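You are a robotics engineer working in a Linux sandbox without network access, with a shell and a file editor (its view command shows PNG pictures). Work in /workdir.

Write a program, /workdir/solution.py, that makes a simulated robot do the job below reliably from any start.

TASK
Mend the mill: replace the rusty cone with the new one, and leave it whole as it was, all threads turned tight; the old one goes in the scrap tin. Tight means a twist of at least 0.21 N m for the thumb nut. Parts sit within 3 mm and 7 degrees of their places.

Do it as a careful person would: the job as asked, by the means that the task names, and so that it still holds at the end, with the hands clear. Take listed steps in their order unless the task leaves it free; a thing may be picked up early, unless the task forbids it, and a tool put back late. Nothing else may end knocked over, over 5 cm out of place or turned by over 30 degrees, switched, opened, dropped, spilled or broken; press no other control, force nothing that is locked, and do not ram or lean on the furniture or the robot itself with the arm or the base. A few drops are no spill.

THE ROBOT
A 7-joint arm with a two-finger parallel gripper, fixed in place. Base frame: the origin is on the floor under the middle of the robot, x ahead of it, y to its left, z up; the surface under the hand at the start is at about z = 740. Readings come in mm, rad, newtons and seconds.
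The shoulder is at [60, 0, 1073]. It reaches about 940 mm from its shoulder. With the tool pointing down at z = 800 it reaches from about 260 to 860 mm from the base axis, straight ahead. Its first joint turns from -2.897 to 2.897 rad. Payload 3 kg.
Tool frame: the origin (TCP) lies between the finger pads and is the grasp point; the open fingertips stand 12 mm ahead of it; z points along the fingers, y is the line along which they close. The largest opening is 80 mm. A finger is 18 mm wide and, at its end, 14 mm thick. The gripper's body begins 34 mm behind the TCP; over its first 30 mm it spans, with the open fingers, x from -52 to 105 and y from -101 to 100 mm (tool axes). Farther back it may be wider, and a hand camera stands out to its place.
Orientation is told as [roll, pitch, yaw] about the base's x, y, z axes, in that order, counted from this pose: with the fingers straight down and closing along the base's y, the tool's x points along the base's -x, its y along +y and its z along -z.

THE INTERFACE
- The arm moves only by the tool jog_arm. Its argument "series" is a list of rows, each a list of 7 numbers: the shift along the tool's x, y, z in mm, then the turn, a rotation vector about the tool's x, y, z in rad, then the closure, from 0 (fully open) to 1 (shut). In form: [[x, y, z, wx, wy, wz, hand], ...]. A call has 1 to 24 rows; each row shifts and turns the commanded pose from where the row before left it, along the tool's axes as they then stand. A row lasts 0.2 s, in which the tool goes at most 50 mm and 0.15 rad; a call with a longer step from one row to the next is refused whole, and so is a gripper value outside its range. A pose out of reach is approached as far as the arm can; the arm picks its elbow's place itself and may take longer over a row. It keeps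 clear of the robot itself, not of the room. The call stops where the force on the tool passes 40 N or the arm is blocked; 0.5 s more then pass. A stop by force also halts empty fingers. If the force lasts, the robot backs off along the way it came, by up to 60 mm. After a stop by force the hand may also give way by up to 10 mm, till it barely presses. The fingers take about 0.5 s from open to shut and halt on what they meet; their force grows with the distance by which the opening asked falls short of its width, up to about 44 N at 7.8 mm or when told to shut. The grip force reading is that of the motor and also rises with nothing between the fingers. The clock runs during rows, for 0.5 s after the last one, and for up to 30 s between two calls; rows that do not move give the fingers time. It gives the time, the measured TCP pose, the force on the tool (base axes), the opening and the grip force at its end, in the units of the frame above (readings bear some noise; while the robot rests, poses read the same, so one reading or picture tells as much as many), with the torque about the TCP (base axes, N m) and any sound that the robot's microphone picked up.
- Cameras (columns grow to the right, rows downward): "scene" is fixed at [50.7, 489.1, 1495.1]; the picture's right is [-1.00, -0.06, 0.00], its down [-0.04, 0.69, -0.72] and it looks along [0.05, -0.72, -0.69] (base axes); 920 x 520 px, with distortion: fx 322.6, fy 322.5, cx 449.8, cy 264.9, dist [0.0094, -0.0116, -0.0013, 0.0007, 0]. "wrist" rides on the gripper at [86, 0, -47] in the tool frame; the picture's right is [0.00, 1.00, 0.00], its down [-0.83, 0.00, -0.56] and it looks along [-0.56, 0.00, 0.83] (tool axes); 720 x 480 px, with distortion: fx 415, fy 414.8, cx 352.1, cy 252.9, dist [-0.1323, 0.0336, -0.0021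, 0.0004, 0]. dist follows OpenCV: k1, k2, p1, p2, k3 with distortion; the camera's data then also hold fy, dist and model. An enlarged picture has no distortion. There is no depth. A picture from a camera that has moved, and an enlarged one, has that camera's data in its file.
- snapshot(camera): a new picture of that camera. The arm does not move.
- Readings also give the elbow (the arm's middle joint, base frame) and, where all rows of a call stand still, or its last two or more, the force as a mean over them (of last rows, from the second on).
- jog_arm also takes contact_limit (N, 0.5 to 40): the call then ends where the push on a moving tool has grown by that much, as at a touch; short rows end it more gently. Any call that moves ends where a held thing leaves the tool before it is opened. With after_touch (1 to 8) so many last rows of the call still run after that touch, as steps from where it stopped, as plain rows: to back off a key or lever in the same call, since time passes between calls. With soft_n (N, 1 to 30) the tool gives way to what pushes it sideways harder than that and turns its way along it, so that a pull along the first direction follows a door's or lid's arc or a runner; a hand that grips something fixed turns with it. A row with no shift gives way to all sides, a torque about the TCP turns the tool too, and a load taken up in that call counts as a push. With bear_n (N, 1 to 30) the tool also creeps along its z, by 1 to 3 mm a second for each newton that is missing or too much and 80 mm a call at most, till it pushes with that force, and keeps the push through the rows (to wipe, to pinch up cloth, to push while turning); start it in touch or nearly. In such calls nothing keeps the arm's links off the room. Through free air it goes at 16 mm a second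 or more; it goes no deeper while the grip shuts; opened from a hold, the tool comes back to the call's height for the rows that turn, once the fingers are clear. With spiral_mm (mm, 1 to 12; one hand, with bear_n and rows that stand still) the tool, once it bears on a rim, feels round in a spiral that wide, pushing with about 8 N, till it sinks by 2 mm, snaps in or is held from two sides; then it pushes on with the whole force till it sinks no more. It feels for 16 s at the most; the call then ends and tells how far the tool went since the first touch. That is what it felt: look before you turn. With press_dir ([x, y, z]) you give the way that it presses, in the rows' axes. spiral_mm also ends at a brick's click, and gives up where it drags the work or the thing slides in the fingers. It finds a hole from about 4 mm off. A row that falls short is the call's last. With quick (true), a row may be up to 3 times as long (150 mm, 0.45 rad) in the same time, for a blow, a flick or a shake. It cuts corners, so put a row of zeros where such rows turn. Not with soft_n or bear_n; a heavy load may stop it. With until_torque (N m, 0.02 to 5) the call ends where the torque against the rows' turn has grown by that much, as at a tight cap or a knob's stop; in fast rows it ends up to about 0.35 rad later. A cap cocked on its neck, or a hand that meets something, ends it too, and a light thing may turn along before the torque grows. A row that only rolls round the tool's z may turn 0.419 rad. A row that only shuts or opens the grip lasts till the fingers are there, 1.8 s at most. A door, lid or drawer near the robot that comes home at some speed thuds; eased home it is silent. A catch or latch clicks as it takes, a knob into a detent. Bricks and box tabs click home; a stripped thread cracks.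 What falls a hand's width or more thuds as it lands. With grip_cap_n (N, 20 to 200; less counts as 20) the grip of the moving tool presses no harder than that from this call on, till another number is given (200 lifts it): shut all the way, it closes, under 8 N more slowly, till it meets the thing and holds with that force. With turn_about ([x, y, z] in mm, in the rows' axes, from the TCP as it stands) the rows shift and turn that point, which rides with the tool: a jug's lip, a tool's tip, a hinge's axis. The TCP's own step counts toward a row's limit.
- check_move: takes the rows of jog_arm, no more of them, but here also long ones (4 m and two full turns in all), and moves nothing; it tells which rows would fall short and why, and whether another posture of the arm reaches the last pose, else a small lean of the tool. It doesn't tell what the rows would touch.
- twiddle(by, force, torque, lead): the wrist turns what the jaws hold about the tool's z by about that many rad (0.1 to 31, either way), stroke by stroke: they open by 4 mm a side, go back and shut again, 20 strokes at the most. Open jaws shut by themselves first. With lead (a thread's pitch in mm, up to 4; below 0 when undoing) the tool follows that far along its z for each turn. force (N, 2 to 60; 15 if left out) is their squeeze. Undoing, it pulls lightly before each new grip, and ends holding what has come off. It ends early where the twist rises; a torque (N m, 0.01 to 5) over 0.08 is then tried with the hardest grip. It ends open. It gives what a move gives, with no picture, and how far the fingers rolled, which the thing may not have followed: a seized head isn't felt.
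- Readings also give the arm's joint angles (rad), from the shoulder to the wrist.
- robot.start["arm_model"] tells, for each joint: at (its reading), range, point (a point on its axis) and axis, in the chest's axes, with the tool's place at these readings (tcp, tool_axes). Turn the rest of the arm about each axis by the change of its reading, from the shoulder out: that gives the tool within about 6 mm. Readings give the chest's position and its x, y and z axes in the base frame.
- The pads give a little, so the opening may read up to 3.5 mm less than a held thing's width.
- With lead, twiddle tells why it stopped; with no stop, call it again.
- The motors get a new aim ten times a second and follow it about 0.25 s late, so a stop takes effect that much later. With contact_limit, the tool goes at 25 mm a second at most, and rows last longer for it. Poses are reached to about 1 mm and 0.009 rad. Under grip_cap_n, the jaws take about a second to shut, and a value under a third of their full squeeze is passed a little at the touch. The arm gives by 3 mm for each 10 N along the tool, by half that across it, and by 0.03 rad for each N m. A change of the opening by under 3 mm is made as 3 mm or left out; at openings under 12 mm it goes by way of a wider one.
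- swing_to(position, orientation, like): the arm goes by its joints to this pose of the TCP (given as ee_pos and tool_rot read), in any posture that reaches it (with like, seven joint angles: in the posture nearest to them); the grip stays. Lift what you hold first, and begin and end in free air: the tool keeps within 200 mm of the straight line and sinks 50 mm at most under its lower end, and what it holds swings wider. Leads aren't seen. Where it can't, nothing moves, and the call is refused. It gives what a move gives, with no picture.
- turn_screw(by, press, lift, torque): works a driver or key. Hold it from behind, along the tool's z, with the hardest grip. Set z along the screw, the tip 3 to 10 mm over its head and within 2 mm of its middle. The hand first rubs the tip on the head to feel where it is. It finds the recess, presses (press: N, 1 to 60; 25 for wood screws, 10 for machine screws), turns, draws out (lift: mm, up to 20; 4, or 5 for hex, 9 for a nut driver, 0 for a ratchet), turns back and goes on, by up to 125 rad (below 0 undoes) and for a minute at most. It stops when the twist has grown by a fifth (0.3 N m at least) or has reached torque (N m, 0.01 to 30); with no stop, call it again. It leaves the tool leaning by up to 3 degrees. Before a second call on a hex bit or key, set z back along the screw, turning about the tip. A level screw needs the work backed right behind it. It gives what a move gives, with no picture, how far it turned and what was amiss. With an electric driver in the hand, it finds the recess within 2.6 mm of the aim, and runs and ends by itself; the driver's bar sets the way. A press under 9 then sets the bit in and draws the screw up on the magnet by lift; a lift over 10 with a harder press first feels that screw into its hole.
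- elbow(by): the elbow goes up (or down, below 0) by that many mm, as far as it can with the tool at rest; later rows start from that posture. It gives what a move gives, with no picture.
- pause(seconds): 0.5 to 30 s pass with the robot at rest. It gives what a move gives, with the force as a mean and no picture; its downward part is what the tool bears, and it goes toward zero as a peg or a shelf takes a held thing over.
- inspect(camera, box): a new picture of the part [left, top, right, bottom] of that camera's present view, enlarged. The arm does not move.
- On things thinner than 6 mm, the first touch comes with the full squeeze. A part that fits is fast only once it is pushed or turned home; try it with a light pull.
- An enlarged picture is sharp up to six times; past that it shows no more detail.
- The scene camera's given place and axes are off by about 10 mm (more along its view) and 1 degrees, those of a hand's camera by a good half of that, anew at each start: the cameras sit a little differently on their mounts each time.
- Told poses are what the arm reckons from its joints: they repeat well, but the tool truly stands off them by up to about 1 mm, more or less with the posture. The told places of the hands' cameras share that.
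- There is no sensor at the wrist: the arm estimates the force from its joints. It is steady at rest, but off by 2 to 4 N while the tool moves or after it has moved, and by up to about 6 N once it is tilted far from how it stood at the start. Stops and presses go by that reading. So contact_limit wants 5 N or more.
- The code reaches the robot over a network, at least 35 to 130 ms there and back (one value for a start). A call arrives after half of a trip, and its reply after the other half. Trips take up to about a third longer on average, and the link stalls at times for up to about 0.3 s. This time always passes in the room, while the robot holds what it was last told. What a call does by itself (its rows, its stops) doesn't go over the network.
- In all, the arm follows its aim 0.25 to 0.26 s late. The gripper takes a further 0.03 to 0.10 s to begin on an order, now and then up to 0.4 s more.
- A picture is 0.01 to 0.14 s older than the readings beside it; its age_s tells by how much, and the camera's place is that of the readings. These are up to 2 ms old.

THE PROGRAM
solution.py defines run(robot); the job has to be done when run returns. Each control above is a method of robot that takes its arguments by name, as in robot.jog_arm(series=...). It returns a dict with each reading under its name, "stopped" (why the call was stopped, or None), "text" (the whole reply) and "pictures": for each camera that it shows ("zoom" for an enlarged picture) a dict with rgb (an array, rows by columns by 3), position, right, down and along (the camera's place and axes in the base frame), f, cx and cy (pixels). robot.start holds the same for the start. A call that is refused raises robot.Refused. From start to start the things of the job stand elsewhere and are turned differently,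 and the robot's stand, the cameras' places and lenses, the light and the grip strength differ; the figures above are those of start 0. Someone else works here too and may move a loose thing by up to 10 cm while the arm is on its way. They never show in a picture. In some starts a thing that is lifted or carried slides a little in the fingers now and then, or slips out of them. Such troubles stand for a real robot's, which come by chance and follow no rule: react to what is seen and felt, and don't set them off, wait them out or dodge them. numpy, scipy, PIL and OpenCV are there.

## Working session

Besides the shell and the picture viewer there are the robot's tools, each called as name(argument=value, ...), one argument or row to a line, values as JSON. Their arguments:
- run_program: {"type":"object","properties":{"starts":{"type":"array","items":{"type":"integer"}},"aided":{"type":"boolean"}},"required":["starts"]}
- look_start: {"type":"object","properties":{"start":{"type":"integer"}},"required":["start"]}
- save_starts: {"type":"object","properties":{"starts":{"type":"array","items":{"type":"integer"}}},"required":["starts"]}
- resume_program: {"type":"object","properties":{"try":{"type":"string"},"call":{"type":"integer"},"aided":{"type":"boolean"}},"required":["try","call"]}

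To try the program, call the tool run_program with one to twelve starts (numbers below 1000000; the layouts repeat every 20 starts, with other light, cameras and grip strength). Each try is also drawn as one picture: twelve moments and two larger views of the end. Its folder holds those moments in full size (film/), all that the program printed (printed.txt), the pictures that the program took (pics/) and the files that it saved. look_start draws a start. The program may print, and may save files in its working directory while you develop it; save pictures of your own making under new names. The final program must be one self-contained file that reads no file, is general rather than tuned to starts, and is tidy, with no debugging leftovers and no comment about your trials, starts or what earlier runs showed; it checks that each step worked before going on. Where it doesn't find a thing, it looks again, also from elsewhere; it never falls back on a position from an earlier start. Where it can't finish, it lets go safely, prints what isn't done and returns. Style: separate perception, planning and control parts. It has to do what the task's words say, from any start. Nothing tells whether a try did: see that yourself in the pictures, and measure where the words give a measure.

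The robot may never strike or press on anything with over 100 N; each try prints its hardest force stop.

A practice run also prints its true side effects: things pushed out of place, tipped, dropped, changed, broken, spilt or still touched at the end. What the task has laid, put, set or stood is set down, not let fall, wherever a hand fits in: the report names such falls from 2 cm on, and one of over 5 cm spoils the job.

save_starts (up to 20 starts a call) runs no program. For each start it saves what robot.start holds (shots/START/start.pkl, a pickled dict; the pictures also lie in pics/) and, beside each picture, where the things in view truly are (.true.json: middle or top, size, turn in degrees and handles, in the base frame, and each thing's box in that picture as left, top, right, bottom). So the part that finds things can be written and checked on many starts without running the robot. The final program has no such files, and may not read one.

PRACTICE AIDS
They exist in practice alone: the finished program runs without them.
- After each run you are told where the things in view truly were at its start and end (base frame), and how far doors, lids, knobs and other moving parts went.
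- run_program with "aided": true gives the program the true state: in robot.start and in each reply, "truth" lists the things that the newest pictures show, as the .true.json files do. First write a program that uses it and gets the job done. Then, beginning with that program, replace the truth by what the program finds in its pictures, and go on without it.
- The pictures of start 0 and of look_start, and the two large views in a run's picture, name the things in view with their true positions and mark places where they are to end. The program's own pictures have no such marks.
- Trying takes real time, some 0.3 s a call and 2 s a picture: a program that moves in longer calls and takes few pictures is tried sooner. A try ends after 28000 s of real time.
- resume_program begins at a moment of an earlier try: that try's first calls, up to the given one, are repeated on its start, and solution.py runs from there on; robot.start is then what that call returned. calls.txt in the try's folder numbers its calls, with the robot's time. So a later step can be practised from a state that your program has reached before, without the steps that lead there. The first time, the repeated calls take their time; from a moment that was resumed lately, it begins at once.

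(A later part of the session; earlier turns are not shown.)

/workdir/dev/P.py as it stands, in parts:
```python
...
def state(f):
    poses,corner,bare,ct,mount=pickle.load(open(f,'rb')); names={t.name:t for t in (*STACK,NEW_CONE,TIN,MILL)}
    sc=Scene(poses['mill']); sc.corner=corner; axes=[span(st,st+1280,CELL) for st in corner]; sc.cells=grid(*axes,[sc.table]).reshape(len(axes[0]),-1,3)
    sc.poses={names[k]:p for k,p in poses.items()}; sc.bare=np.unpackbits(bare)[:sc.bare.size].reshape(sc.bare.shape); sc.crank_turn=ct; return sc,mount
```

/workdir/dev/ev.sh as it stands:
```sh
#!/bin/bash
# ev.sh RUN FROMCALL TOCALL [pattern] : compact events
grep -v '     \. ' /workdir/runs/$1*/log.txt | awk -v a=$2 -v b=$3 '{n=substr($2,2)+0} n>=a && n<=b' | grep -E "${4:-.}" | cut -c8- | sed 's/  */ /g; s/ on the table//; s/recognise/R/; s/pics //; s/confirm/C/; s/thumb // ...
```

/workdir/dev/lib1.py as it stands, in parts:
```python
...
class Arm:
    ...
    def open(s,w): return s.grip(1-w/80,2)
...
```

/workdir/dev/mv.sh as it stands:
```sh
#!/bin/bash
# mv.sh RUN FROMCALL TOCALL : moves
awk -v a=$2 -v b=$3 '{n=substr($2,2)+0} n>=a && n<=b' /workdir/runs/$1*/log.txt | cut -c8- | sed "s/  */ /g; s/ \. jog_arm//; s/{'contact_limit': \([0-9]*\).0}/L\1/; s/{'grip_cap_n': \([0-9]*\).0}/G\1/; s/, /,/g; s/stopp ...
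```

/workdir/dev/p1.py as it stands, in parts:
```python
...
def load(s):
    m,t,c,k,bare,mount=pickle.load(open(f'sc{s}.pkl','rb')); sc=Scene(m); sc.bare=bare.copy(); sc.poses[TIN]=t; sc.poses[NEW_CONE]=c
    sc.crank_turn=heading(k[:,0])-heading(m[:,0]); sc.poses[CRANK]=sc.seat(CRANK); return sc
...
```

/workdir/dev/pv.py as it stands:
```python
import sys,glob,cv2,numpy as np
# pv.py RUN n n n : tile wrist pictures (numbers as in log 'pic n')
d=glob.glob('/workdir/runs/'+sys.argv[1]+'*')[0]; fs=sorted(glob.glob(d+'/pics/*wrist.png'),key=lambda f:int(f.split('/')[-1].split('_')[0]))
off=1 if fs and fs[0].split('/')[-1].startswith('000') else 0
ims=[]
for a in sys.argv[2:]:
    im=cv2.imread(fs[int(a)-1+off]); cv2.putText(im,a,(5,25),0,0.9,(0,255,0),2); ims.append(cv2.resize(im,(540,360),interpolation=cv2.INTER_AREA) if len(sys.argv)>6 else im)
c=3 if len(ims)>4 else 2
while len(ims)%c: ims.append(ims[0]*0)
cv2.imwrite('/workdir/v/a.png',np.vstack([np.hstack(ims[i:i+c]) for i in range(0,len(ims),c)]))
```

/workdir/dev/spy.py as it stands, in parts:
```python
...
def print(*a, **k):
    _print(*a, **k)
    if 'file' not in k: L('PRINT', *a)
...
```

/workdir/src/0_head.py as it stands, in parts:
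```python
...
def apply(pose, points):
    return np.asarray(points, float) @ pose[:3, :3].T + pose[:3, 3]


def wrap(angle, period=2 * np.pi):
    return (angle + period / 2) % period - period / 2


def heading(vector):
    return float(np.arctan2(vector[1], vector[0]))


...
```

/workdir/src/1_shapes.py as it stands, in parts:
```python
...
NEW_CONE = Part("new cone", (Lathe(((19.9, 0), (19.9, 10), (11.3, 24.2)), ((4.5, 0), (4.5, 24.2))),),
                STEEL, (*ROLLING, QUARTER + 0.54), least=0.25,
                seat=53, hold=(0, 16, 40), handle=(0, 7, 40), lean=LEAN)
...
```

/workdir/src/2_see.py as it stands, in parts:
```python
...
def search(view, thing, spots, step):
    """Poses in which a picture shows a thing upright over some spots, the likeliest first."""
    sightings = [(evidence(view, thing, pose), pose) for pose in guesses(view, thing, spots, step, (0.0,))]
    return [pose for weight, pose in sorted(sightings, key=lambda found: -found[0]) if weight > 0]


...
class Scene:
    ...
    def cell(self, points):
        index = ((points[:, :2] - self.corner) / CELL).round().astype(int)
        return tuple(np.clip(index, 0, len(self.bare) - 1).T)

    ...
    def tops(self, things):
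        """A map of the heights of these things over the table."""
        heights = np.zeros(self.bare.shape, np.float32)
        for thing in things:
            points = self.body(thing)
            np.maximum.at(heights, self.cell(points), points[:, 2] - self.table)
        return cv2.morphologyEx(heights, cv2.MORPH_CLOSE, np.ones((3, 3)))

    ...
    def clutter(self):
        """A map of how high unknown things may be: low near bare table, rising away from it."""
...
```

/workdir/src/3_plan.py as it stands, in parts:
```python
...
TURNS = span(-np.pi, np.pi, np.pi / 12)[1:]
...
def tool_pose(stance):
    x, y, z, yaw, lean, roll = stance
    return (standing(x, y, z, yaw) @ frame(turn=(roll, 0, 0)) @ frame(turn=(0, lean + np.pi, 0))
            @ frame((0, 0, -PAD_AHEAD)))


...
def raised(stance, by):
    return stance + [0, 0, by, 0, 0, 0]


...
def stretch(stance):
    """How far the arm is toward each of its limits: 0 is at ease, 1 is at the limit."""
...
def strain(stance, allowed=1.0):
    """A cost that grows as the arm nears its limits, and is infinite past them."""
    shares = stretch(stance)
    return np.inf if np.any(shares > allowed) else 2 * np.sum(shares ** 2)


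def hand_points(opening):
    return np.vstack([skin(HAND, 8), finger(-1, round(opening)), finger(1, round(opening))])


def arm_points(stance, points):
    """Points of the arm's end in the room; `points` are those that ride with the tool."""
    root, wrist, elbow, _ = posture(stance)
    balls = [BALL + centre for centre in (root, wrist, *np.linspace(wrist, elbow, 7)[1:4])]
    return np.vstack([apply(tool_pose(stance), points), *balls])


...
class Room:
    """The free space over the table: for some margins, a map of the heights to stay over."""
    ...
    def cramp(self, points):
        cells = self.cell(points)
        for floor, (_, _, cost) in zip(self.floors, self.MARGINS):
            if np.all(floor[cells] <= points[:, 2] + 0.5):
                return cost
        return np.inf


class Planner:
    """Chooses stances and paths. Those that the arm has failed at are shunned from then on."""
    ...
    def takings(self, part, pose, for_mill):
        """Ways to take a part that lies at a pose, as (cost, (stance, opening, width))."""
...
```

View /workdir/v/a.png

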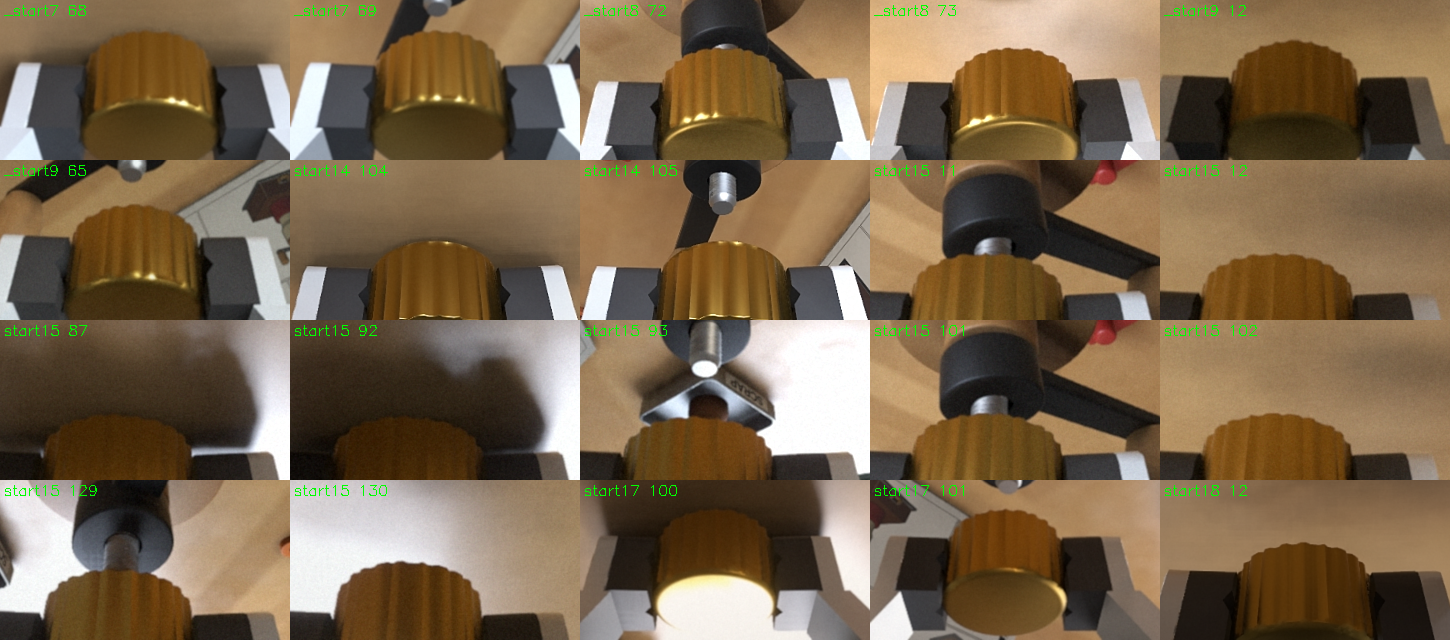

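```bash
cd /workdir/dev; cat > hn3.py <<'E'
import re,glob,numpy as np
np.set_printoptions(precision=1,suppress=True)
for d in sorted(glob.glob('/workdir/runs/0[12]*')):
    try: L=open(d+'/log.txt').read().split('\n')
    except: continue
    prev=None; rot=None
    for l in L:
        m=re.search(r'jog_arm.*?\[[^\]]*\] (\[[^\]]*\]) F',l)
        if m: rot=m.group(1)
        if '== take' in l: prev=None
        m=re.search(r'held (.*) pic (\d+) (NONE|moved \[(.*?)\] sup ([\d.]+) err \[(.*?)\] tilt ([^ ]*)).*nominal err \[(.*?)\]',l)
        if m and 'OLD' not in l:
            nom=np.array(m.group(8).split(),float)
            mv=None if m.group(4) is None else np.array(m.group(4).split(),float)
            if prev is not None and np.linalg.norm(nom)>2.2 and (prev[1] is None or np.linalg.norm(prev[1][::2])<1 or prev[2]): print(d[-12:],m.group(1),m.group(2),'nom',prev[0],'->',nom,'moved',mv,'rot',rot,m.group(7))
            prev=(nom,mv,prev is None)
E
python3 hn3.py
```

```text
s/024_start0 hopper with its lid 20 nom [-0.1 -1.2 -3. ] -> [ 0.6 -0.9 -3.5] moved [-0.2  0.1 -0.4] rot [0.002, 0.733, -1.311] 0/0
s/025_start0 feed worm 32 nom [-2.4  3.8 -0.7] -> [-1.7  4.2 -0.9] moved [-0.4  0.7 -0.7] rot [-0.002, 0.736, -1.311] 0/0
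s/027_start7 crank 16 nom [ 0.8 -0.6 -2.8] -> [ 1.1  0.5 -2.8] moved None rot [-0.003, -0.122, -0.576] None
s/027_start7 crank 65 nom [0.6 0.3 0.3] -> [1.2 0.2 1.9] moved None rot [-0.004, 0.005, -1.361] None
s/027_start8 housing 49 nom [ 0.3 -0.3 -0.1] -> [0.6 0.1 3.9] moved [ 0.3 -0.3  0.5] rot [-0.014, 0.731, -1.047] 1/0
s/027_start9 grinding ring 45 nom [ 1.7 -1.4  0.5] -> [ 1.6 -1.4  1.1] moved [0.1 0.1 0.1] rot [0.002, 0.736, -1.046] 0/0
/028_start10 crank 16 nom [ 1.  -0.4 -2.9] -> [ 1.2  0.5 -2.5] moved None rot [0.002, -0.152, -0.579] None
/028_start13 grinding ring 65 nom [-0.7 -0.5 -0.2] -> [-0.4 -0.1  3.4] moved [-2.5  0.2  2.3] rot [-0.002, 0.728, -0.785] 0/0
/028_start14 crank 27 nom [ 0.1 -1.1 -2. ] -> [ -79.7  272.1 -130.7] moved None rot [0.004, -0.154, -0.677] None
/028_start14 crank 97 nom [-121.7  313.1 -155.6] -> [-0.6 -0.8 48.6] moved None rot [0.0, 0.0, -1.665] None
/028_start14 thumb nut 110 nom [ 1.1 -0.4 -0.3] -> [ 0.7 -0.8  2.4] moved [ 0.3 -0.   0.5] rot [0.009, -0.009, -1.053] 179/0
/028_start15 lid 25 nom [ 0.3 -1.5  1.2] -> [ 0.2 -2.1  1.3] moved [-0.3 -0.2 -0.7] rot [0.003, 0.004, 1.833] 0/0
/028_start15 rusty cone 45 nom [0.5 0.2 1.6] -> [-0.3  0.6  2.3] moved [0.1 0.1 0.2] rot [-0.003, 0.728, 2.874] 3/0
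/028_start15 thumb nut 116 nom [ 0.7 -0.3  1.5] -> [ 0.8 -0.1  2.1] moved [0.1 0.2 0.2] rot [0.0, -0.003, -2.937] 0/0
/028_start15 thumb nut 130 nom [ 0.3 -1.6  2.4] -> [ 0.5 -1.2  4.6] moved [0.5 0.6 1.1] rot [-0.003, -0.002, 1.934] 1/0
/028_start16 crank 46 nom [ -1.    2.2 -10.9] -> [ 7.9 -6.5 -4.7] moved None rot [0.002, 1.016, 2.297] None
/028_start16 housing 64 nom [-0.2 -0.4  0.3] -> [-0.3 -0.6  2.3] moved [0.2 0.3 0.4] rot [-0.004, 0.729, 2.347] 1/0
/028_start17 crank 16 nom [ 0.1 -0.4 -4.1] -> [ 0.9 -0.5 -5. ] moved [-1.1 -0.3 -2.2] rot [0.001, -0.164, -1.354] 3/2
/028_start18 thumb nut 12 nom [-1.   0.5 -1.7] -> [-1.7  0.6 -1.6] moved [ 0.  -0.3  0. ] rot [0.002, 0.0, 2.805] 0/0
/028_start18 crank 16 nom [-0.2  0.8 -2.7] -> [ 0.1  0.7 -3. ] moved None rot [0.0, -0.147, -1.361] None
/028_start19 crank 28 nom [ 0.2 -0.3 -3.3] -> [ 0.7  0.2 -3. ] moved None rot [-0.002, -0.154, -0.686] None
```

```bash
cd /workdir; n=$(grep 'held thumb nut pic 100' runs/028_start17/log.txt | sed 's/.*#\([0-9]*\) .*/\1/'); echo $n; W=190 dev/mv.sh 028_start17 $((n)) $((n+26))
```

```text
564
#564 held thumb nut pic 100 moved [ 5.1 0.2 -6.1] sup 0.72 err [-0.3 -4.7 5.6] tilt 0/0 yaw -51.0/40 | nominal err [ 0.3 0.4 -0.5] 
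#565 6 L14 [539.3,355.2,778.9] [0.002,-0.001,1.49] F [-1.2,0.5,-1.3] w 29.0 g 30.5 
#565 == seat
#567 7 [539.7,355.2,949.0] [0.002,-0.001,1.49] F [1.2,0.3,-0.9] w 29.0 g 30.5 
#568 9 [660.9,174.6,959.5] [0.0,0.002,0.791] F [-0.1,-0.7,-1.8] w 29.0 g 30.5 
#569 held thumb nut pic 101 moved [-5.6 0.2 5.7] sup 0.79 err [0.3 0.6 0.4] tilt 0/0 yaw -91.0/0 | nominal err [ 0.3 -0. 0.1] 
#569 confirm mill True pic 101 [660. 175.3 739.6] sup 0.54 0.3 
#571 2 [656.3,171.0,954.8] [0.0,0.002,0.791] F [-0.5,1.0,-0.6] w 29.0 g 30.8 
#572 4 L9 [655.5,171.2,946.7] [0.007,-0.005,0.79] F [0.4,-1.5,-1.0] w 29.0 g 30.7 
#573 8 L6 [655.2,171.1,938.2] [0.007,-0.005,0.79] F [0.6,0.0,0.4] w 29.0 g 30.4 
#573 == screw_on [655.7 171. 926.7 0.8 -0. 0. ]
#574 7 L6 [655.3,171.0,936.9] [0.007,-0.005,0.79] F [-0.2,-1.2,1.1] w 29.0 g 30.6 row 6: TOUCH
#575 2 G200 [655.3,171.0,936.9] [0.007,-0.005,0.79] F [0.3,-1.1,0.7] w 42.0 g 0.1 thud
#576 4 L9 [659.8,175.1,930.6] [0.0,0.002,0.791] F [0.4,-1.0,-0.2] w 42.0 g 0.1 
#577 . twiddle 0 {'by': 31,'lead': 1.25,'force': 20,'torque': 0.35} [658.7,174.3,929.0] [-0.005,-0.002,-2.507] F [-0.1,-1.1,1.6] w 14.4 g 0.1 12.252 
#578 2 G200 [658.7,174.3,929.0] [-0.005,-0.002,-2.507] F [-0.1,-1.1,1.5] w 42.4 g 0.0 
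#579 2 L9 [659.8,174.2,928.9] [-0.005,-0.002,-2.507] F [0.3,0.5,-0.9] w 42.4 g 0.0 
#580 . twiddle 0 {'by': 31,'lead': 1.25,'force': 20,'torque': 0.35} [659.7,174.9,929.2] [0.005,-0.002,-0.265] F [1.3,1.1,-0.3] w 14.2 g 0.2 16.581 
#581 2 G200 [659.7,174.9,929.1] [0.005,-0.002,-0.265] F [1.3,1.2,-0.4] w 42.2 g 0.0 
#582 2 L9 [659.6,175.1,928.9] [-0.002,0.002,-0.267] F [0.0,0.2,0.2] w 42.2 g 0.0 
#583 . twiddle 0 {'by': 31,'lead': 1.25,'force': 20,'torque': 0.35} [659.8,174.7,928.8] [0.0,0.014,0.616] F [2.0,-0.1,0.7] w 14.3 g 0.0 it turns too hard,or the strokes slip,at about 0.15 N 
#584 2 G200 [659.8,174.7,928.8] [0.0,0.014,0.616] F [2.0,0.0,0.8] w 42.2 g 0.1 
#585 2 L9 [660.0,175.5,928.9] [0.003,0.002,0.616] F [0.3,-0.2,-0.6] w 42.2 g 0.0 
#586 . twiddle 0 {'by': 31,'lead': 1.25,'force': 20,'torque': 0.35} [659.8,174.8,928.9] [0.0,-0.002,-2.03] F [-0.7,-0.5,-0.3] w 14.4 g 0.2 18.326 
#587 2 G200 [659.8,174.8,928.9] [0.0,-0.002,-2.03] F [-0.7,-0.4,-0.4] w 42.4 g 0.1 
#588 2 L9 [661.2,174.5,928.8] [0.0,-0.003,-2.03] F [1.0,-0.5,0.3] w 42.4 g 0.0 
#589 . twiddle 0 {'by': 31,'lead': 1.25,'force': 20,'torque': 0.35} [660.1,174.9,928.1] [0.0,-0.003,-0.991] F [1.5,-0.1,-0.3] w 14.4 g 0.0 it turns too hard,or the strokes slip,at about 0.14
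#589 PRINT Trying again: the thumb nut does not get tight.
#589 == recover
#590 . pause 0 {'seconds': 1.5} [660.1,174.9,928.1] [0.0,-0.003,-0.991] F [1.4,0.0,-0.3] w 14.4 g 0.1 
```

```bash
cd /workdir; n=$(grep '== screw_on' runs/027_start9/log.txt | head -1 | sed 's/.*#\([0-9]*\) .*/\1/'); echo $n; W=190 dev/mv.sh 027_start9 $((n-6)) $((n+22))
```

```text
389
#383 7 [660.6,227.6,961.6] [0.0,-0.007,-0.782] F [0.0,-2.1,-0.9] w 29.4 g 29.2 
#384 held thumb nut pic 65 moved [ 2.6 -0.1 -1.8] sup 0.77 err [-1.7 1.7 3.8] tilt 0/0 yaw -15.0/90 | nominal err [-0.3 0.4 0.9] 
#384 confirm mill True pic 65 [660. 226.3 740.6] sup 0.63 90.1 
#386 2 [661.9,225.6,949.3] [-0.002,-0.005,-0.782] F [-0.6,-0.7,0.9] w 29.4 g 29.5 
#387 4 L9 [662.3,224.6,940.5] [0.005,0.0,-0.782] F [0.2,-0.7,1.2] w 29.4 g 29.0 
#388 8 L6 [662.2,224.5,938.6] [0.003,0.0,-0.782] F [-0.2,-1.1,2.4] w 29.4 g 29.1 row 6: TOUCH
#388 == work_in [661.7 224.6 929. -0.8 -0. 0. ]
#389 3 {'bear_n': 8,'spiral_mm': 5,} [659.8,226.4,932.9] [-0.002,0.0,-0.784] F [-1.1,-2.5,1.7] w 29.4 g 29.2 row 3: it sank and bears again,or is held from two sides; the commanded pose is n
#389 == screw_on [659.8 226.4 920.5 -0.8 -0. 0. ]
#390 8 L6 [659.8,226.4,932.9] [-0.002,0.0,-0.784] F [-1.1,-2.0,1.5] w 29.4 g 29.0 row 4: TOUCH
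#391 2 G200 [659.8,226.5,932.9] [-0.002,0.0,-0.784] F [-1.2,-1.7,0.9] w 42.4 g 0.0 
#392 2 L9 [659.7,226.3,931.5] [-0.003,0.0,-0.784] F [-0.4,-1.9,1.7] w 42.4 g 0.1 
#393 . twiddle 0 {'by': 31,'lead': 1.25,'force': 20,'torque': 0.35} [660.6,225.8,927.9] [-0.01,0.014,-1.485] F [-0.4,-1.5,0.6] w 45.8 g 0.0 16.406 
#394 2 G200 [660.5,225.8,927.9] [-0.01,0.014,-1.485] F [-0.5,-1.3,0.5] w 41.8 g 0.1 
#395 2 L9 [660.4,226.2,927.7] [0.002,-0.005,-1.485] F [-0.7,-0.8,0.1] w 41.8 g 0.1 
#396 . twiddle 0 {'by': 31,'lead': 1.25,'force': 20,'torque': 0.35} [660.5,226.3,923.5] [-0.005,0.002,-1.494] F [0.2,-0.6,0.7] w 45.8 g 0.1 15.708 
#397 2 G200 [660.5,226.4,923.5] [-0.005,0.002,-1.494] F [0.3,-0.7,0.5] w 41.8 g 0.0 
#398 2 L9 [659.7,227.1,924.7] [0.0,-0.004,-1.494] F [0.6,-1.4,0.4] w 41.8 g 0.0 
#399 . twiddle 0 {'by': 31,'lead': 1.25,'force': 20,'torque': 0.35} [660.6,225.6,923.1] [-0.002,0.009,1.419] F [-0.3,-0.2,-0.1] w 46.0 g 0.2 the twist at the wrist rose to the torque asked f
#400 2 G200 [660.5,225.6,923.1] [0.0,0.009,1.419] F [-0.2,-0.1,0.0] w 59.8 g 0.2 
#401 7 L14 [660.5,225.6,952.1] [-0.002,0.007,1.419] F [-0.1,-0.5,-0.6] w 59.8 g 0.1 
#403 6 [655.6,200.0,1072.7] [-0.002,-0.002,1.419] F [-0.1,-1.7,-0.1] w 59.8 g 0.0 
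#404 confirm mill True pic 66 [660.5 226.2 740.6] sup 0.61 90.1 
#404 confirm thumb nut True pic 66 [660.5 226.2 910.6] sup 0.77 seated err [0.5 1.2 0.6] tilt 0/0 yaw -54.0/90
#404 == review
#406 12 [664.6,447.0,875.6] [0.0,-0.002,1.419] F [-0.6,-2.2,0.9] w 59.8 g 0.1 
#407 confirm rusty cone True pic 67 [666. 454.3 744.6] sup 0.76 in the tin err [0. 1.3 0.6] tilt 0/0 yaw -106.0/75
#409 13 [656.3,167.5,1066.7] [-0.002,-0.003,1.419] F [0.8,-0.7,-0.2] w 59.8 g 0.1 
#410 confirm mill True pic 68 [660.7 226.4 740.6] sup 0.57 90.1 
#410 confirm crank True pic 68 [660.7 226.4 898.6] sup 0.43 seated err [0.6 0.8 1.3] tilt 0/1 yaw -94.0/-94
#410 crank error -3.7
#410 PRINT The mill is mended and the rusty cone is in the scrap tin.
#410 cpu 105.54086722000001
```

```bash
cd /workdir; for d in runs/027_* runs/028_*; do echo -n "$(basename $d): "; grep -E 'confirm crank|recognise crank|== screw_on|== unscrew|crank error' $d/log.txt | python3 -c "
import sys,re
o=[]
for l in sys.stdin:
    if 'screw_on' in l: o.append('ON')
    elif 'unscrew' in l: o.append('OFF')
    elif 'crank error' in l: o.append('E'+l.split()[-1])
    elif 'seated' in l or 'on the shaft' in l:
        m=re.search(r'yaw ([^ ]*)',l); o.append(m.group(1).strip() if m else '?')
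print(' '.join(o))"; done
```

```text
027_start1: OFF -90.0/-90 -90.0/-90 ON -95.0/-93 E-3.1
027_start4: OFF -89.0/-89 -92.0/-89 -92.0/-92 -92.0/-93 -92.0/-89
027_start5: OFF -90.0/-91
027_start7: OFF -90.0/-90 -92.0/-91 ON -94.0/-94 E-3.7
027_start8: OFF -89.0/-89 -91.0/-91 ON -94.0/-91 E-122.9 OFF -89.0/-88 -89.0/-89 ON -94.0/-94 E-4.4
027_start9: OFF -90.0/-90 -90.0/-90 ON -94.0/-94 E-3.7
028_start10: -90.0/-90 OFF -90.0/-89
028_start11: -90.0/-90 OFF -90.0/-90
028_start12: -90.0/-90 OFF -90.0/-90
028_start13: -90.0/-90 OFF -90.0/-90 -91.0/-90 ON -96.0/-96 E-5.8 OFF -90.0/-89 ON -96.0/-95 E-5.1 OFF -90.0/-90 ON -97.0/-97 E-7.6 OFF -90.0/-89 ON -94.0/-93 E-3.0
028_start14: -90.0/-90 OFF -90.0/-90 -90.0/-88
028_start15: -90.0/-90 OFF -90.0/-90 -88.0/-88 ON -97.0/-97 E-6.3 OFF -90.0/-90 ON -96.0/-96 E-5.6 OFF -90.0/-90 ON -94.0/-95 E-5.0 OFF -89.0/-90 ON
028_start16: -90.0/-90 OFF -90.0/-90
028_start17: -90.0/-90 OFF -90.0/-89 -90.0/-90 ON
028_start18: -90.0/-90 OFF -90.0/-89
028_start19: -90.0/-90 OFF -90.0/-90 -90.0/-89
```

```bash
cd /workdir; W=170 dev/ev.sh 028_start12 250 420 | tail -30; ls runs/028_start12/state*; python3 dev/pv.py 028_start12 6 8
```

```text
#256 PRINT the hand has no room to take the new cone.
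#256 == recover
#258 == take new cone seated True
#258 == find new cone
#271 R new cone True 51 3 true [826.0, 128.0, 752.0] 0 -168.0 sup [44. 48. 47.] err [-0.5 0.3 0.3] tilt 0/0
#271 PRINT the hand has no room to take the new cone.
#271 == recover
#273 == take new cone seated True
#273 == find new cone
#286 R new cone True 54 3 true [826.0, 128.0, 752.0] 0 -168.0 sup [43. 47. 50.] err [-0.8 0.4 0.3] tilt 0/0
#286 PRINT the hand has no room to take the new cone.
#286 == recover
#288 == take new cone seated True
#288 == find new cone
#301 R new cone True 57 3 true [826.0, 128.0, 752.0] 0 -168.0 sup [44. 47. 52.] err [-0.7 0.8 0.3] tilt 0/0
#301 PRINT the hand has no room to take the new cone.
#301 == recover
#303 == take new cone seated True
#303 == find new cone
#316 R new cone True 60 3 true [826.0, 128.0, 752.0] 0 -168.0 sup [43. 48. 48.] err [-0.7 0.2 0.3] tilt 0/0
#316 PRINT the hand has no room to take the new cone.
#316 == recover
#318 == take new cone seated True
#318 == find new cone
#331 R new cone True 63 3 true [826.0, 128.0, 752.0] 0 -168.0 sup [43. 49. 50.] err [-0.4 0.3 0.3] tilt 0/0
#331 PRINT the hand has no room to take the new cone.
#331 == recover
#333 == recover
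#335 PRINT Stopped: the new cone is not seated. Not done: the new cone is not seated; the grinding ring is not seated; the housing is not seated; the feed worm is not sea
#335 cpu 143.430136522
runs/028_start12/state107.pkl
runs/028_start12/state130.pkl
runs/028_start12/state153.pkl
runs/028_start12/state176.pkl
runs/028_start12/state199.pkl
runs/028_start12/state228.pkl
runs/028_start12/state27.pkl
runs/028_start12/state63.pkl
runs/028_start12/state85.pkl
```

View /workdir/v/a.png

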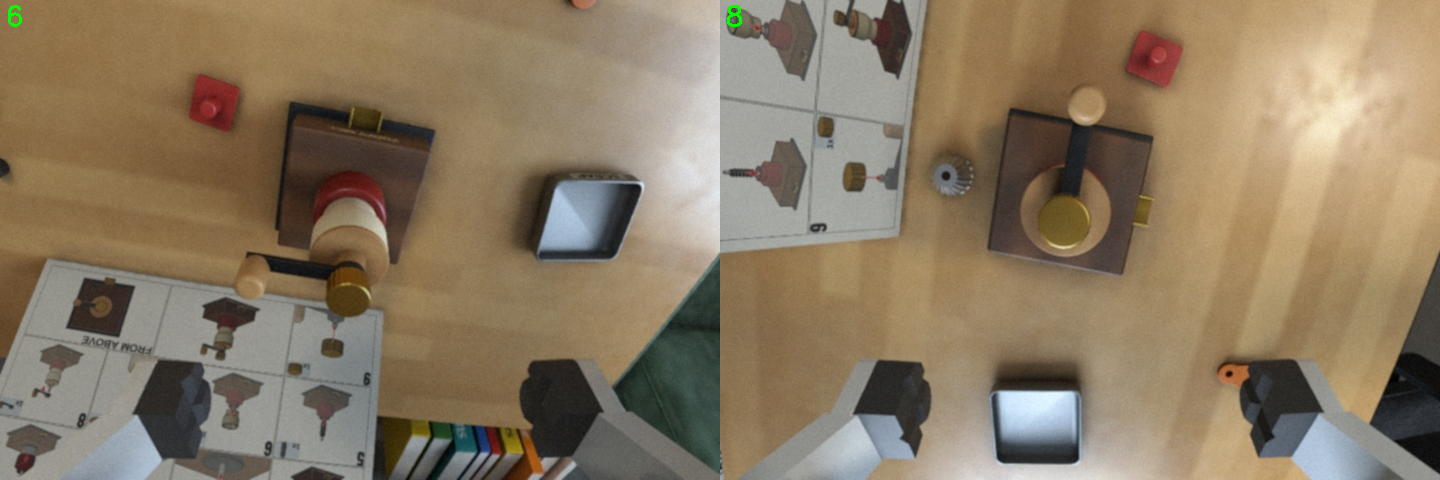

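```bash
cd /workdir/dev; cat > t1.py <<'E'
from P import *
sc,mount=state('../runs/028_start12/state228.pkl'); pl=Planner(sc); part=NEW_CONE
print({t.name:p[:3,3] for t,p in sc.poses.items()})
room=Room(sc,[part]); cl=Room(sc,list(sc.poses))
import collections
res=collections.defaultdict(str)
for fm in (True,False):
  for c,(st,op,w) in pl.takings(part,sc.poses[part],fm):
    if op-w>10: continue
    s=max(strain(st),strain(raised(st,40))); pts=arm_points(st,hand_points(op))
    known=sc.table+sc.tops(set(sc.poses)-{part}); k=(known[sc.cell(pts)]>pts[:,2]).any()
    res[(fm,round(np.degrees(st[4])))]+=' '+('S' if s==np.inf else '.')+('K' if k else '.')+('C' if cl.cramp(pts)==np.inf else '.')
print([round(np.degrees(t)) for t in TURNS+heading(sc.poses[part][:,0])])
for k,v in res.items(): print(k,v)
h=np.maximum(sc.clutter(),sc.tops(sc.poses)); im=np.dstack([np.clip(h*1.2+(h>0)*50,0,255)]*3).astype(np.uint8)[150:480,150:490]
cv2.imwrite('../v/a.png',cv2.resize(im,None,fx=2,fy=2))
E
python3 t1.py; python3 - <<'E'
import json,glob
for t in json.load(open(glob.glob('/workdir/shots/12/pics/*scene.true.json')[0])) if glob.glob('/workdir/shots/12/pics/*scene.true.json') else []: print(t)
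E
ls /workdir/shots | head -30; ls /workdir/shots/0 /workdir/shots/0/pics
```

```text
{'mill': array([710.02, 125.2 , 740.3 ]), 'scrap tin': array([695.7 , 383.42, 740.3 ]), 'new cone': array([825.55, 128.71, 740.3 ]), 'thumb nut': array([618.63, 263.22, 740.3 ]), 'crank': array([ 709.32, -101.53,  740.3 ]), 'lid': array([549.21, 186.83, 740.3 ]), 'hopper': array([551.18,  44.29, 740.3 ]), 'feed worm': array([550.12, -54.46, 740.3 ]), 'housing': array([ 612.08, -133.8 ,  740.3 ]), 'grinding ring': array([429.49, 146.9 , 740.3 ]), 'rusty cone': array([695.18, 383.66, 744.3 ])}
[-165, -150, -135, -120, -105, -90, -75, -60, -45, -30, -15, 0, 15, 30, 45, 60, 75, 90, 105, 120, 135, 150, 165, 180]
(True, 42)  .K. .K. SK. .KC .KC .KC SKC SKC SKC S.C S.C S.C S.C S.C S.C SKC SKC SKC .KC .K. .K. .K. .K. .K.
(False, -20)  S.C S.C S.C SKC SKC SKC .KC .K. .K. .K. .K. .K. .K. .K. .K. .KC .KC .KC .KC SKC SKC S.C S.C S.C
(False, -10)  S.C S.C S.C SKC SKC .KC .KC .KC .K. .K. .K. .K. .K. .K. .KC .KC .KC .KC .KC .KC SKC S.C S.C S.C
(False, 0)  ..C .K. SKC SKC .KC .KC .KC .KC .KC .K. ... ... ... .K. .KC .KC .KC .KC .KC .KC .KC .KC ..C ..C
(False, 7)  .KC .K. SKC SKC .KC .KC .KC .KC .KC S.. S.. S.. S.. S.C S.C SKC .KC .KC .KC .KC .K. .K. .KC ..C
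(False, 15)  .K. SK. SKC .KC .KC .KC .KC SKC SKC S.. S.. S.. S.. S.C S.C SKC SKC .KC .KC .KC .K. .K. .K. .K.
(False, 30)  SK. SK. SK. .KC .KC .KC SKC SKC SKC S.C S.C S.C S.C S.C S.C SKC SKC SKC .KC .K. .K. .K. .K. .K.
(False, 42)  .K. .K. SK. .KC .KC .KC SKC SKC SKC S.C S.C S.C S.C S.C S.C SKC SKC SKC .KC .K. .K. .K. .K. .K.
time_s
things
0
1
10
11
12
13
14
15
16
17
18
19
2
3
4
5
6
7
8
9
/workdir/shots/0:
pics
start.pkl

/workdir/shots/0/pics:
000_scene.json
000_scene.png
000_scene.true.json
000_wrist.json
000_wrist.png
000_wrist.true.json
```

View /workdir/v/a.png

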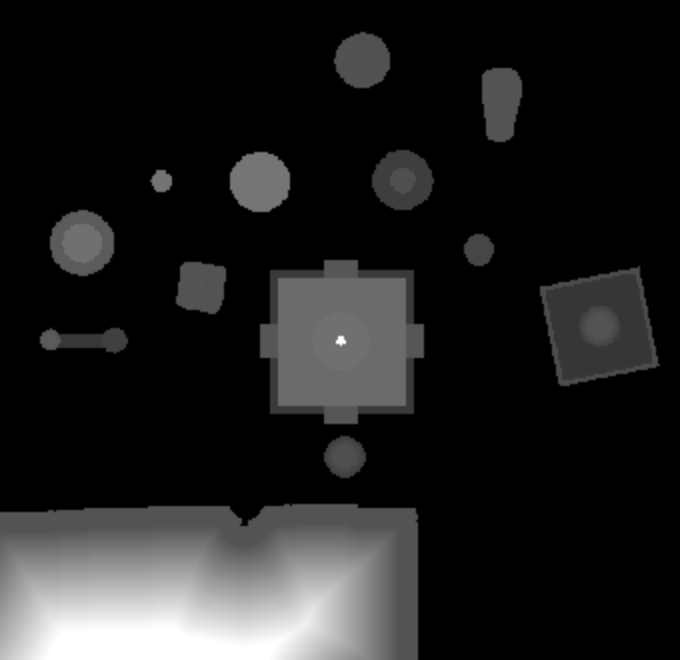

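```bash
cd /workdir; python3 - <<'E'
import json,glob
for s in (12,):
  for t in json.load(open(f'/workdir/shots/{s}/pics/000_scene.true.json'))['things']: print(str(t)[:230])
E
```

```text
{'name': 'cone', 'centre': [826.0, 128.0, 752.0], 'size': [40.0, 40.0, 24.0], 'yaw': -168.0, 'tilt': 0, 'foot_top_z': [740.0, 764.0], 'box': [426, 291, 440, 303]}
{'name': 'mill housing', 'centre': [710.0, 125.0, 814.0], 'size': [63.0, 63.0, 52.0], 'yaw': -90.0, 'tilt': 0, 'foot_top_z': [788.0, 840.0], 'box': [446, 293, 471, 316]}
{'name': 'seed hopper', 'centre': [710.0, 125.0, 852.0], 'size': [59.0, 59.0, 56.0], 'yaw': -90.0, 'tilt': 0, 'foot_top_z': [824.0, 880.0], 'box': [447, 282, 471, 302]}
{'name': 'hopper lid', 'centre': [710.0, 125.0, 886.0], 'size': [59.0, 59.0, 24.0], 'yaw': -90.0, 'tilt': 0, 'foot_top_z': [874.0, 898.0], 'box': [448, 272, 471, 287]}
{'name': 'mill crank', 'centre': [710.0, 94.0, 915.0], 'size': [86.0, 24.0, 34.0], 'yaw': -90.0, 'tilt': 0, 'foot_top_z': [898.0, 932.0], 'box': [455, 252, 484, 277]}
{'name': 'thumb nut', 'centre': [710.0, 125.0, 919.0], 'size': [30.0, 30.0, 18.0], 'yaw': -90.0, 'tilt': 0, 'foot_top_z': [910.0, 928.0], 'box': [454, 261, 466, 273]}
{'name': 'scrap tin', 'top': [696.0, 383.0, 744.0], 'size': [94.0, 94.0], 'yaw': -78.0}
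```

View /workdir/shots/12/pics/000_scene.png

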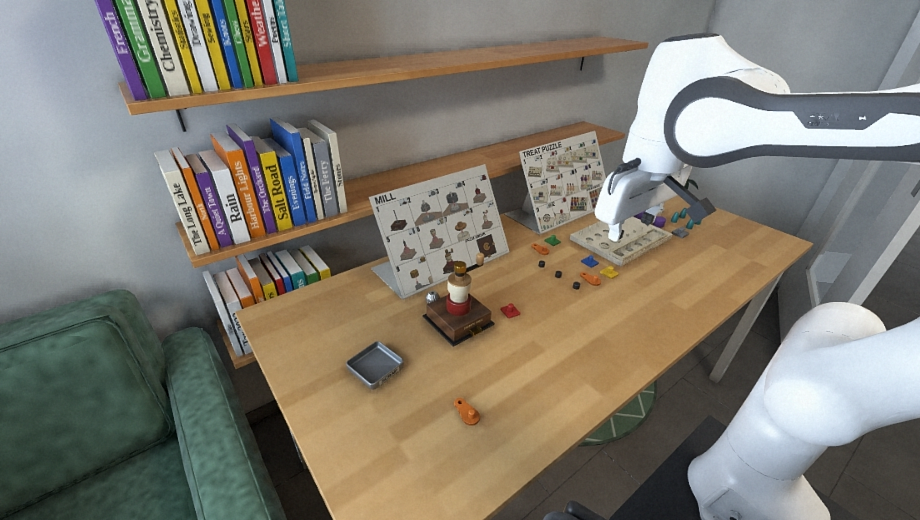

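```bash
cd /workdir/dev; cat > t2.py <<'E'
from P import *
sc,mount=state('../runs/028_start12/state228.pkl'); pl=Planner(sc); part=NEW_CONE
room=Room(sc,[part])
for c,(st,op,w) in pl.takings(part,sc.poses[part],False):
    if op-w>10 or abs(st[4])>0.2 or abs(wrap(st[3]))>0.7: continue
    pts=arm_points(st,hand_points(op)); d=room.floors[2][sc.cell(pts)]-pts[:,2]; i=np.argmax(d)
    print(st, stretch(st), 'worst %.1f'%d[i], pts[i], apply(np.linalg.inv(tool_pose(st)),pts[i]))
E
python3 t2.py
```

```text
[825.55 128.71 752.23  -0.52  -0.17   0.  ] [0.53 0.   0.   0.   0.   0.  ] worst 18.6 [710.8  120.11 904.7 ] [  67.16  -64.82 -163.67]
[825.55 128.71 752.23  -0.26  -0.17   0.  ] [0.47 0.   0.05 0.   0.   0.  ] worst 21.5 [709.16 123.18 901.82] [  83.34  -35.46 -163.59]
[825.55 128.71 752.23  -0.    -0.17   0.  ] [0.44 0.   0.1  0.   0.   0.  ] worst 139.8 [709.35 121.71 783.53] [109.  -7. -48.]
[825.55 128.71 752.23   0.26  -0.17   0.  ] [0.44 0.   0.11 0.   0.   0.  ] worst 23.4 [709.87 123.53 899.87] [  85.73   24.94 -162.03]
[825.55 128.71 752.23   0.52  -0.17   0.  ] [0.46 0.   0.07 0.   0.   0.  ] worst 22.1 [712.69 120.19 901.21] [  74.59   49.05 -161.43]
[825.55 128.71 750.8   -0.52   0.     0.  ] [0.82 0.   0.   0.   0.   0.  ] worst 6.5 [715.35 125.4  916.8 ] [  93.79  -57.97 -163.  ]
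[825.55 128.71 750.8   -0.26   0.     0.  ] [0.82 0.   0.   0.   0.   0.  ] worst 6.5 [715.35 125.4  916.8 ] [ 105.6   -31.72 -163.  ]
[825.55 128.71 750.8   -0.     0.     0.  ] [0.82 0.   0.   0.   0.   0.  ] worst 118.9 [716.55 121.71 801.8 ] [109.  -7. -48.]
[825.55 128.71 750.8    0.26   0.     0.  ] [0.82 0.   0.   0.   0.   0.  ] worst 6.5 [715.35 125.4  916.8 ] [ 107.31   25.33 -163.  ]
[825.55 128.71 750.8    0.52   0.     0.  ] [0.82 0.   0.   0.   0.   0.  ] worst 6.5 [715.35 125.4  916.8 ] [  97.1    52.24 -163.  ]
[825.55 128.71 751.83  -0.52   0.12   0.  ] [1.05 0.   0.   0.   0.   0.  ] worst -1.5 [820.09 103.57 741.8 ] [ -9.  -24.5  12. ]
[825.55 128.71 751.83  -0.26   0.12   0.  ] [1.09 0.   0.   0.   0.   0.  ] worst -1.5 [826.78 103.01 741.8 ] [ -9.  -24.5  12. ]
[825.55 128.71 751.83  -0.     0.12   0.  ] [1.12 0.   0.   0.   0.   0.  ] worst -1.5 [833.39 104.21 741.8 ] [ -9.  -24.5  12. ]
[825.55 128.71 751.83   0.26   0.12   0.  ] [1.12 0.   0.   0.   0.   0.  ] worst -1.5 [839.46 107.07 741.8 ] [ -9.  -24.5  12. ]
[825.55 128.71 751.83   0.52   0.12   0.  ] [1.1 0.  0.  0.  0.  0. ] worst 0.9 [906.6   58.88 784.78] [ -31. -101.  -34.]
```

```bash
cd /workdir; for s in 10 16 17 18; do echo "--- $s"; W=150 dev/ev.sh 028_start$s 0 2000 'DROP|PRINT|recognise' | awk '!/no room/ || !seen[$NF]++' | head -22; done
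```

```text
--- 10
#27 R crank True 4 6 true [660.0, 94.0, 915.0] 0 -90.0 sup [0. 64. 66. 60. 67. 64.] on the shaft err [-0. -0.1 -0.8] tilt 0/1
#185 DROP grinding ring [531.3 89.4 967.1]
#186 PRINT dropped.
#203 R grinding ring True 37 3 true [532.0, 90.0, 753.0] 0 -69.0 sup [88. 86. 86.] err [-0.7 -0. -0.3] tilt 0/0
#263 PRINT the hand has no room to take the grinding ring.
#275 R grinding ring True 49 3 true [532.0, 90.0, 753.0] 0 -69.0 sup [89. 86. 86.] err [-0.7 0. -0.3] tilt 0/0
#286 R grinding ring True 52 3 true [532.0, 90.0, 753.0] 0 -69.0 sup [89. 86. 87.] err [-0.7 -0. -0.3] tilt 0/0
#297 R grinding ring True 55 3 true [532.0, 90.0, 753.0] 0 -69.0 sup [89. 86. 86.] err [-0.7 0.1 -0.3] tilt 0/0
#308 R grinding ring True 58 3 true [532.0, 90.0, 753.0] 0 -69.0 sup [89. 87. 87.] err [-0.6 -0.2 -0.3] tilt 0/0
#319 R grinding ring True 61 3 true [532.0, 90.0, 753.0] 0 -69.0 sup [89. 87. 87.] err [-0.6 -0.2 -0.3] tilt 0/0
#330 R grinding ring True 64 3 true [532.0, 90.0, 753.0] 0 -69.0 sup [89. 88. 85.] err [-0.8 -0.1 -0.3] tilt 0/0
#341 R grinding ring True 67 3 true [532.0, 90.0, 753.0] 0 -69.0 sup [89. 86. 86.] err [-0.6 -0.2 -0.3] tilt 0/0
#345 PRINT Stopped: the grinding ring is not seated. Not done: the grinding ring is not seated; the housing is not seated; the feed worm is not seated
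--- 16
#27 R crank True 4 6 true [660.0, 294.0, 915.0] 0 -90.0 sup [58. 59. 63. 55. 57. 58.] on the shaft err [-0.6 -0.3 -0.1] tilt 0/1
#48 DROP nut [519.1 423.9 916.2]
#49 PRINT dropped.
#63 R nut True 13 3 true [520.0, 424.0, 913.0] 1 108.0 sup [66. 70. 83.] err [-1. -13.1 -164.6] tilt 1/180 yaw 108.0/0 OLD
#88 R nut True 18 3 true [504.0, 303.0, 749.0] 180 -175.0 sup [63. 70. 71.] err [-0.8 -0.6 -0.6] tilt 180/180
#116 R nut True 24 3 true [462.0, 323.0, 755.0] 90 -135.0 sup [55. 68. 67.] err [-0.2 -0.3 -0. ] tilt 90/90
#152 PRINT the arm was stopped in row 9: the held thing left the tool; the commanded pose is now the measured one.
#167 R crank True 34 3 true [716.0, 141.0, 763.0] 90 -136.0 sup [37. 10. 33.] err [-21. 24.1 -11. ] tilt 90/90
#173 PRINT the fingers missed the crank.
#185 R crank True 37 3 true [716.0, 141.0, 763.0] 90 -136.0 sup [58. 31. 54.] err [-0. 2.9 -11. ] tilt 90/90
#193 PRINT the arm was stopped in row 6: the held thing left the tool; the commanded pose is now the measured one.
#208 R crank True 42 3 true [714.0, 142.0, 763.0] 90 -128.0 sup [53. 35. 63.] err [-1.4 3.5 -11. ] tilt 90/90
#235 R crank True 47 3 true [468.0, 217.0, 757.0] 0 -116.0 sup [71. 73. 75.] err [-0.7 -0.8 0.2] tilt 0/0
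#391 DROP new cone [738.8 157.5 777. ]
#392 PRINT dropped.
#408 R new cone False 78 3 true [744.0, 151.0, 752.0] 0 4.0
#421 R new cone False 81 3 true [744.0, 151.0, 752.0] 0 4.0
#433 R new cone True 85 3 true [744.0, 151.0, 752.0] 0 4.0 sup [32. 57. 58.] err [-0.9 -1.3 0.2] tilt 0/0
#471 PRINT the arm was stopped in row 5: the held thing left the tool; the commanded pose is now the measured one.
#486 R grinding ring True 94 3 true [420.0, 82.0, 753.0] 0 -119.0 sup [90. 94. 94.] err [-0.6 0.6 0.2] tilt 0/0
#494 PRINT the arm was stopped in row 6: the held thing left the tool; the commanded pose is now the measured one.
#509 R grinding ring True 99 3 true [423.0, 84.0, 753.0] 0 -119.0 sup [90. 94. 94.] err [-0.6 -0.2 0.2] tilt 0/0
--- 17
#27 R crank True 4 6 true [660.0, 144.0, 915.0] 0 -90.0 sup [0. 64. 64. 0. 66. 58.] on the shaft err [0. -0.2 -1.8] tilt 0/2
#88 R crank True 18 3 true [675.0, -83.0, 757.0] 0 -98.0 sup [64. 64. 68.] err [-0. 0.5 -0.4] tilt 0/0
#330 DROP feed worm [576.9 174.3 983.5]
#331 PRINT dropped.
#347 R feed worm True 61 3 true [538.0, 174.0, 750.0] 90 -90.0 sup [47. 47. 53.] err [-0.6 0.2 -0.4] tilt 90/90
#374 R feed worm True 66 3 true [520.0, -20.0, 750.0] 90 -1.0 sup [42. 42. 47.] err [-0.1 0.1 -0.4] tilt 90/90
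#437 DROP hopper [498.8 87.6 985.3]
#438 PRINT dropped.
#452 R hopper True 80 3 true [499.0, 88.0, 768.0] 0 -90.0 sup [75. 72. 74.] err [-0.2 -0.3 -0.4] tilt 0/0
#516 DROP crank [669.8 57.3 950.8]
#517 PRINT dropped.
#531 R crank True 93 3 true [669.0, 45.0, 757.0] 0 -93.0 sup [55. 54. 62.] err [0.1 0.3 -0.4] tilt 0/0
#589 PRINT the nut does not get tight.
#603 R nut False 103 3 true [587.0, 399.0, 755.0] 90 -136.0
#615 R nut True 107 3 true [587.0, 399.0, 755.0] 90 -136.0 sup [64. 58. 70.] err [0.5 0.2 -0.6] tilt 90/90
#615 PRINT the hand has no room to take the nut.
#626 R nut True 110 3 true [587.0, 399.0, 755.0] 90 -136.0 sup [63. 58. 69.] err [0.4 0. -0.6] tilt 90/90
#637 R nut True 113 3 true [587.0, 399.0, 755.0] 90 -136.0 sup [61. 58. 70.] err [0.2 -0. -0.6] tilt 90/90
#648 R nut True 116 3 true [587.0, 399.0, 755.0] 90 -136.0 sup [60. 65. 59.] err [-0.2 0.7 -0.6] tilt 90/90
#659 R nut True 119 3 true [587.0, 399.0, 755.0] 90 -136.0 sup [64. 58. 69.] err [0.4 0.1 -0.6] tilt 90/90
#670 R nut True 122 3 true [587.0, 399.0, 755.0] 90 -136.0 sup [65. 56. 70.] err [0.5 0.2 -0.6] tilt 90/90
#681 R nut True 125 3 true [587.0, 399.0, 755.0] 90 -136.0 sup [65. 56. 69.] err [0.5 0.2 -0.6] tilt 90/90
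--- 18
#27 R crank True 4 6 true [660.0, 144.0, 915.0] 0 -90.0 sup [0. 57. 69. 58. 68. 60.] on the shaft err [-0.3 0.7 -1.1] tilt 0/1
#92 DROP lid [602.3 258.6 955.6]
#93 PRINT dropped.
#108 R lid True 21 3 true [600.0, 380.0, 765.0] 43 -80.0 sup [43. 37. 45.] err [-0.1 7.7 -8.5] tilt 43/141
#108 PRINT the hand has no room to take the lid.
#119 R lid True 24 3 true [600.0, 380.0, 765.0] 43 -80.0 sup [44. 37. 46.] err [-0. 7.6 -8.5] tilt 43/141
#130 R lid True 27 3 true [600.0, 380.0, 765.0] 43 -80.0 sup [44. 38. 46.] err [0.3 7.8 -8.5] tilt 43/141
#141 R lid True 30 3 true [600.0, 380.0, 765.0] 43 -80.0 sup [44. 38. 46.] err [-0.2 7.1 -8.5] tilt 43/141
#152 R lid True 33 3 true [600.0, 380.0, 765.0] 43 -80.0 sup [44. 38. 47.] err [-0.1 7.7 -8.5] tilt 43/141
#163 R lid True 36 3 true [600.0, 380.0, 765.0] 43 -80.0 sup [44. 36. 45.] err [-0.2 7.3 -8.5] tilt 43/141
#174 R lid True 39 3 true [600.0, 380.0, 765.0] 43 -80.0 sup [44. 38. 46.] err [0.4 7.9 -8.5] tilt 43/141
#178 PRINT Stopped: the lid is not. Not done: the rusty cone is not in the tin; the new cone is not seated; the lid is not seated; the crank is not se
```

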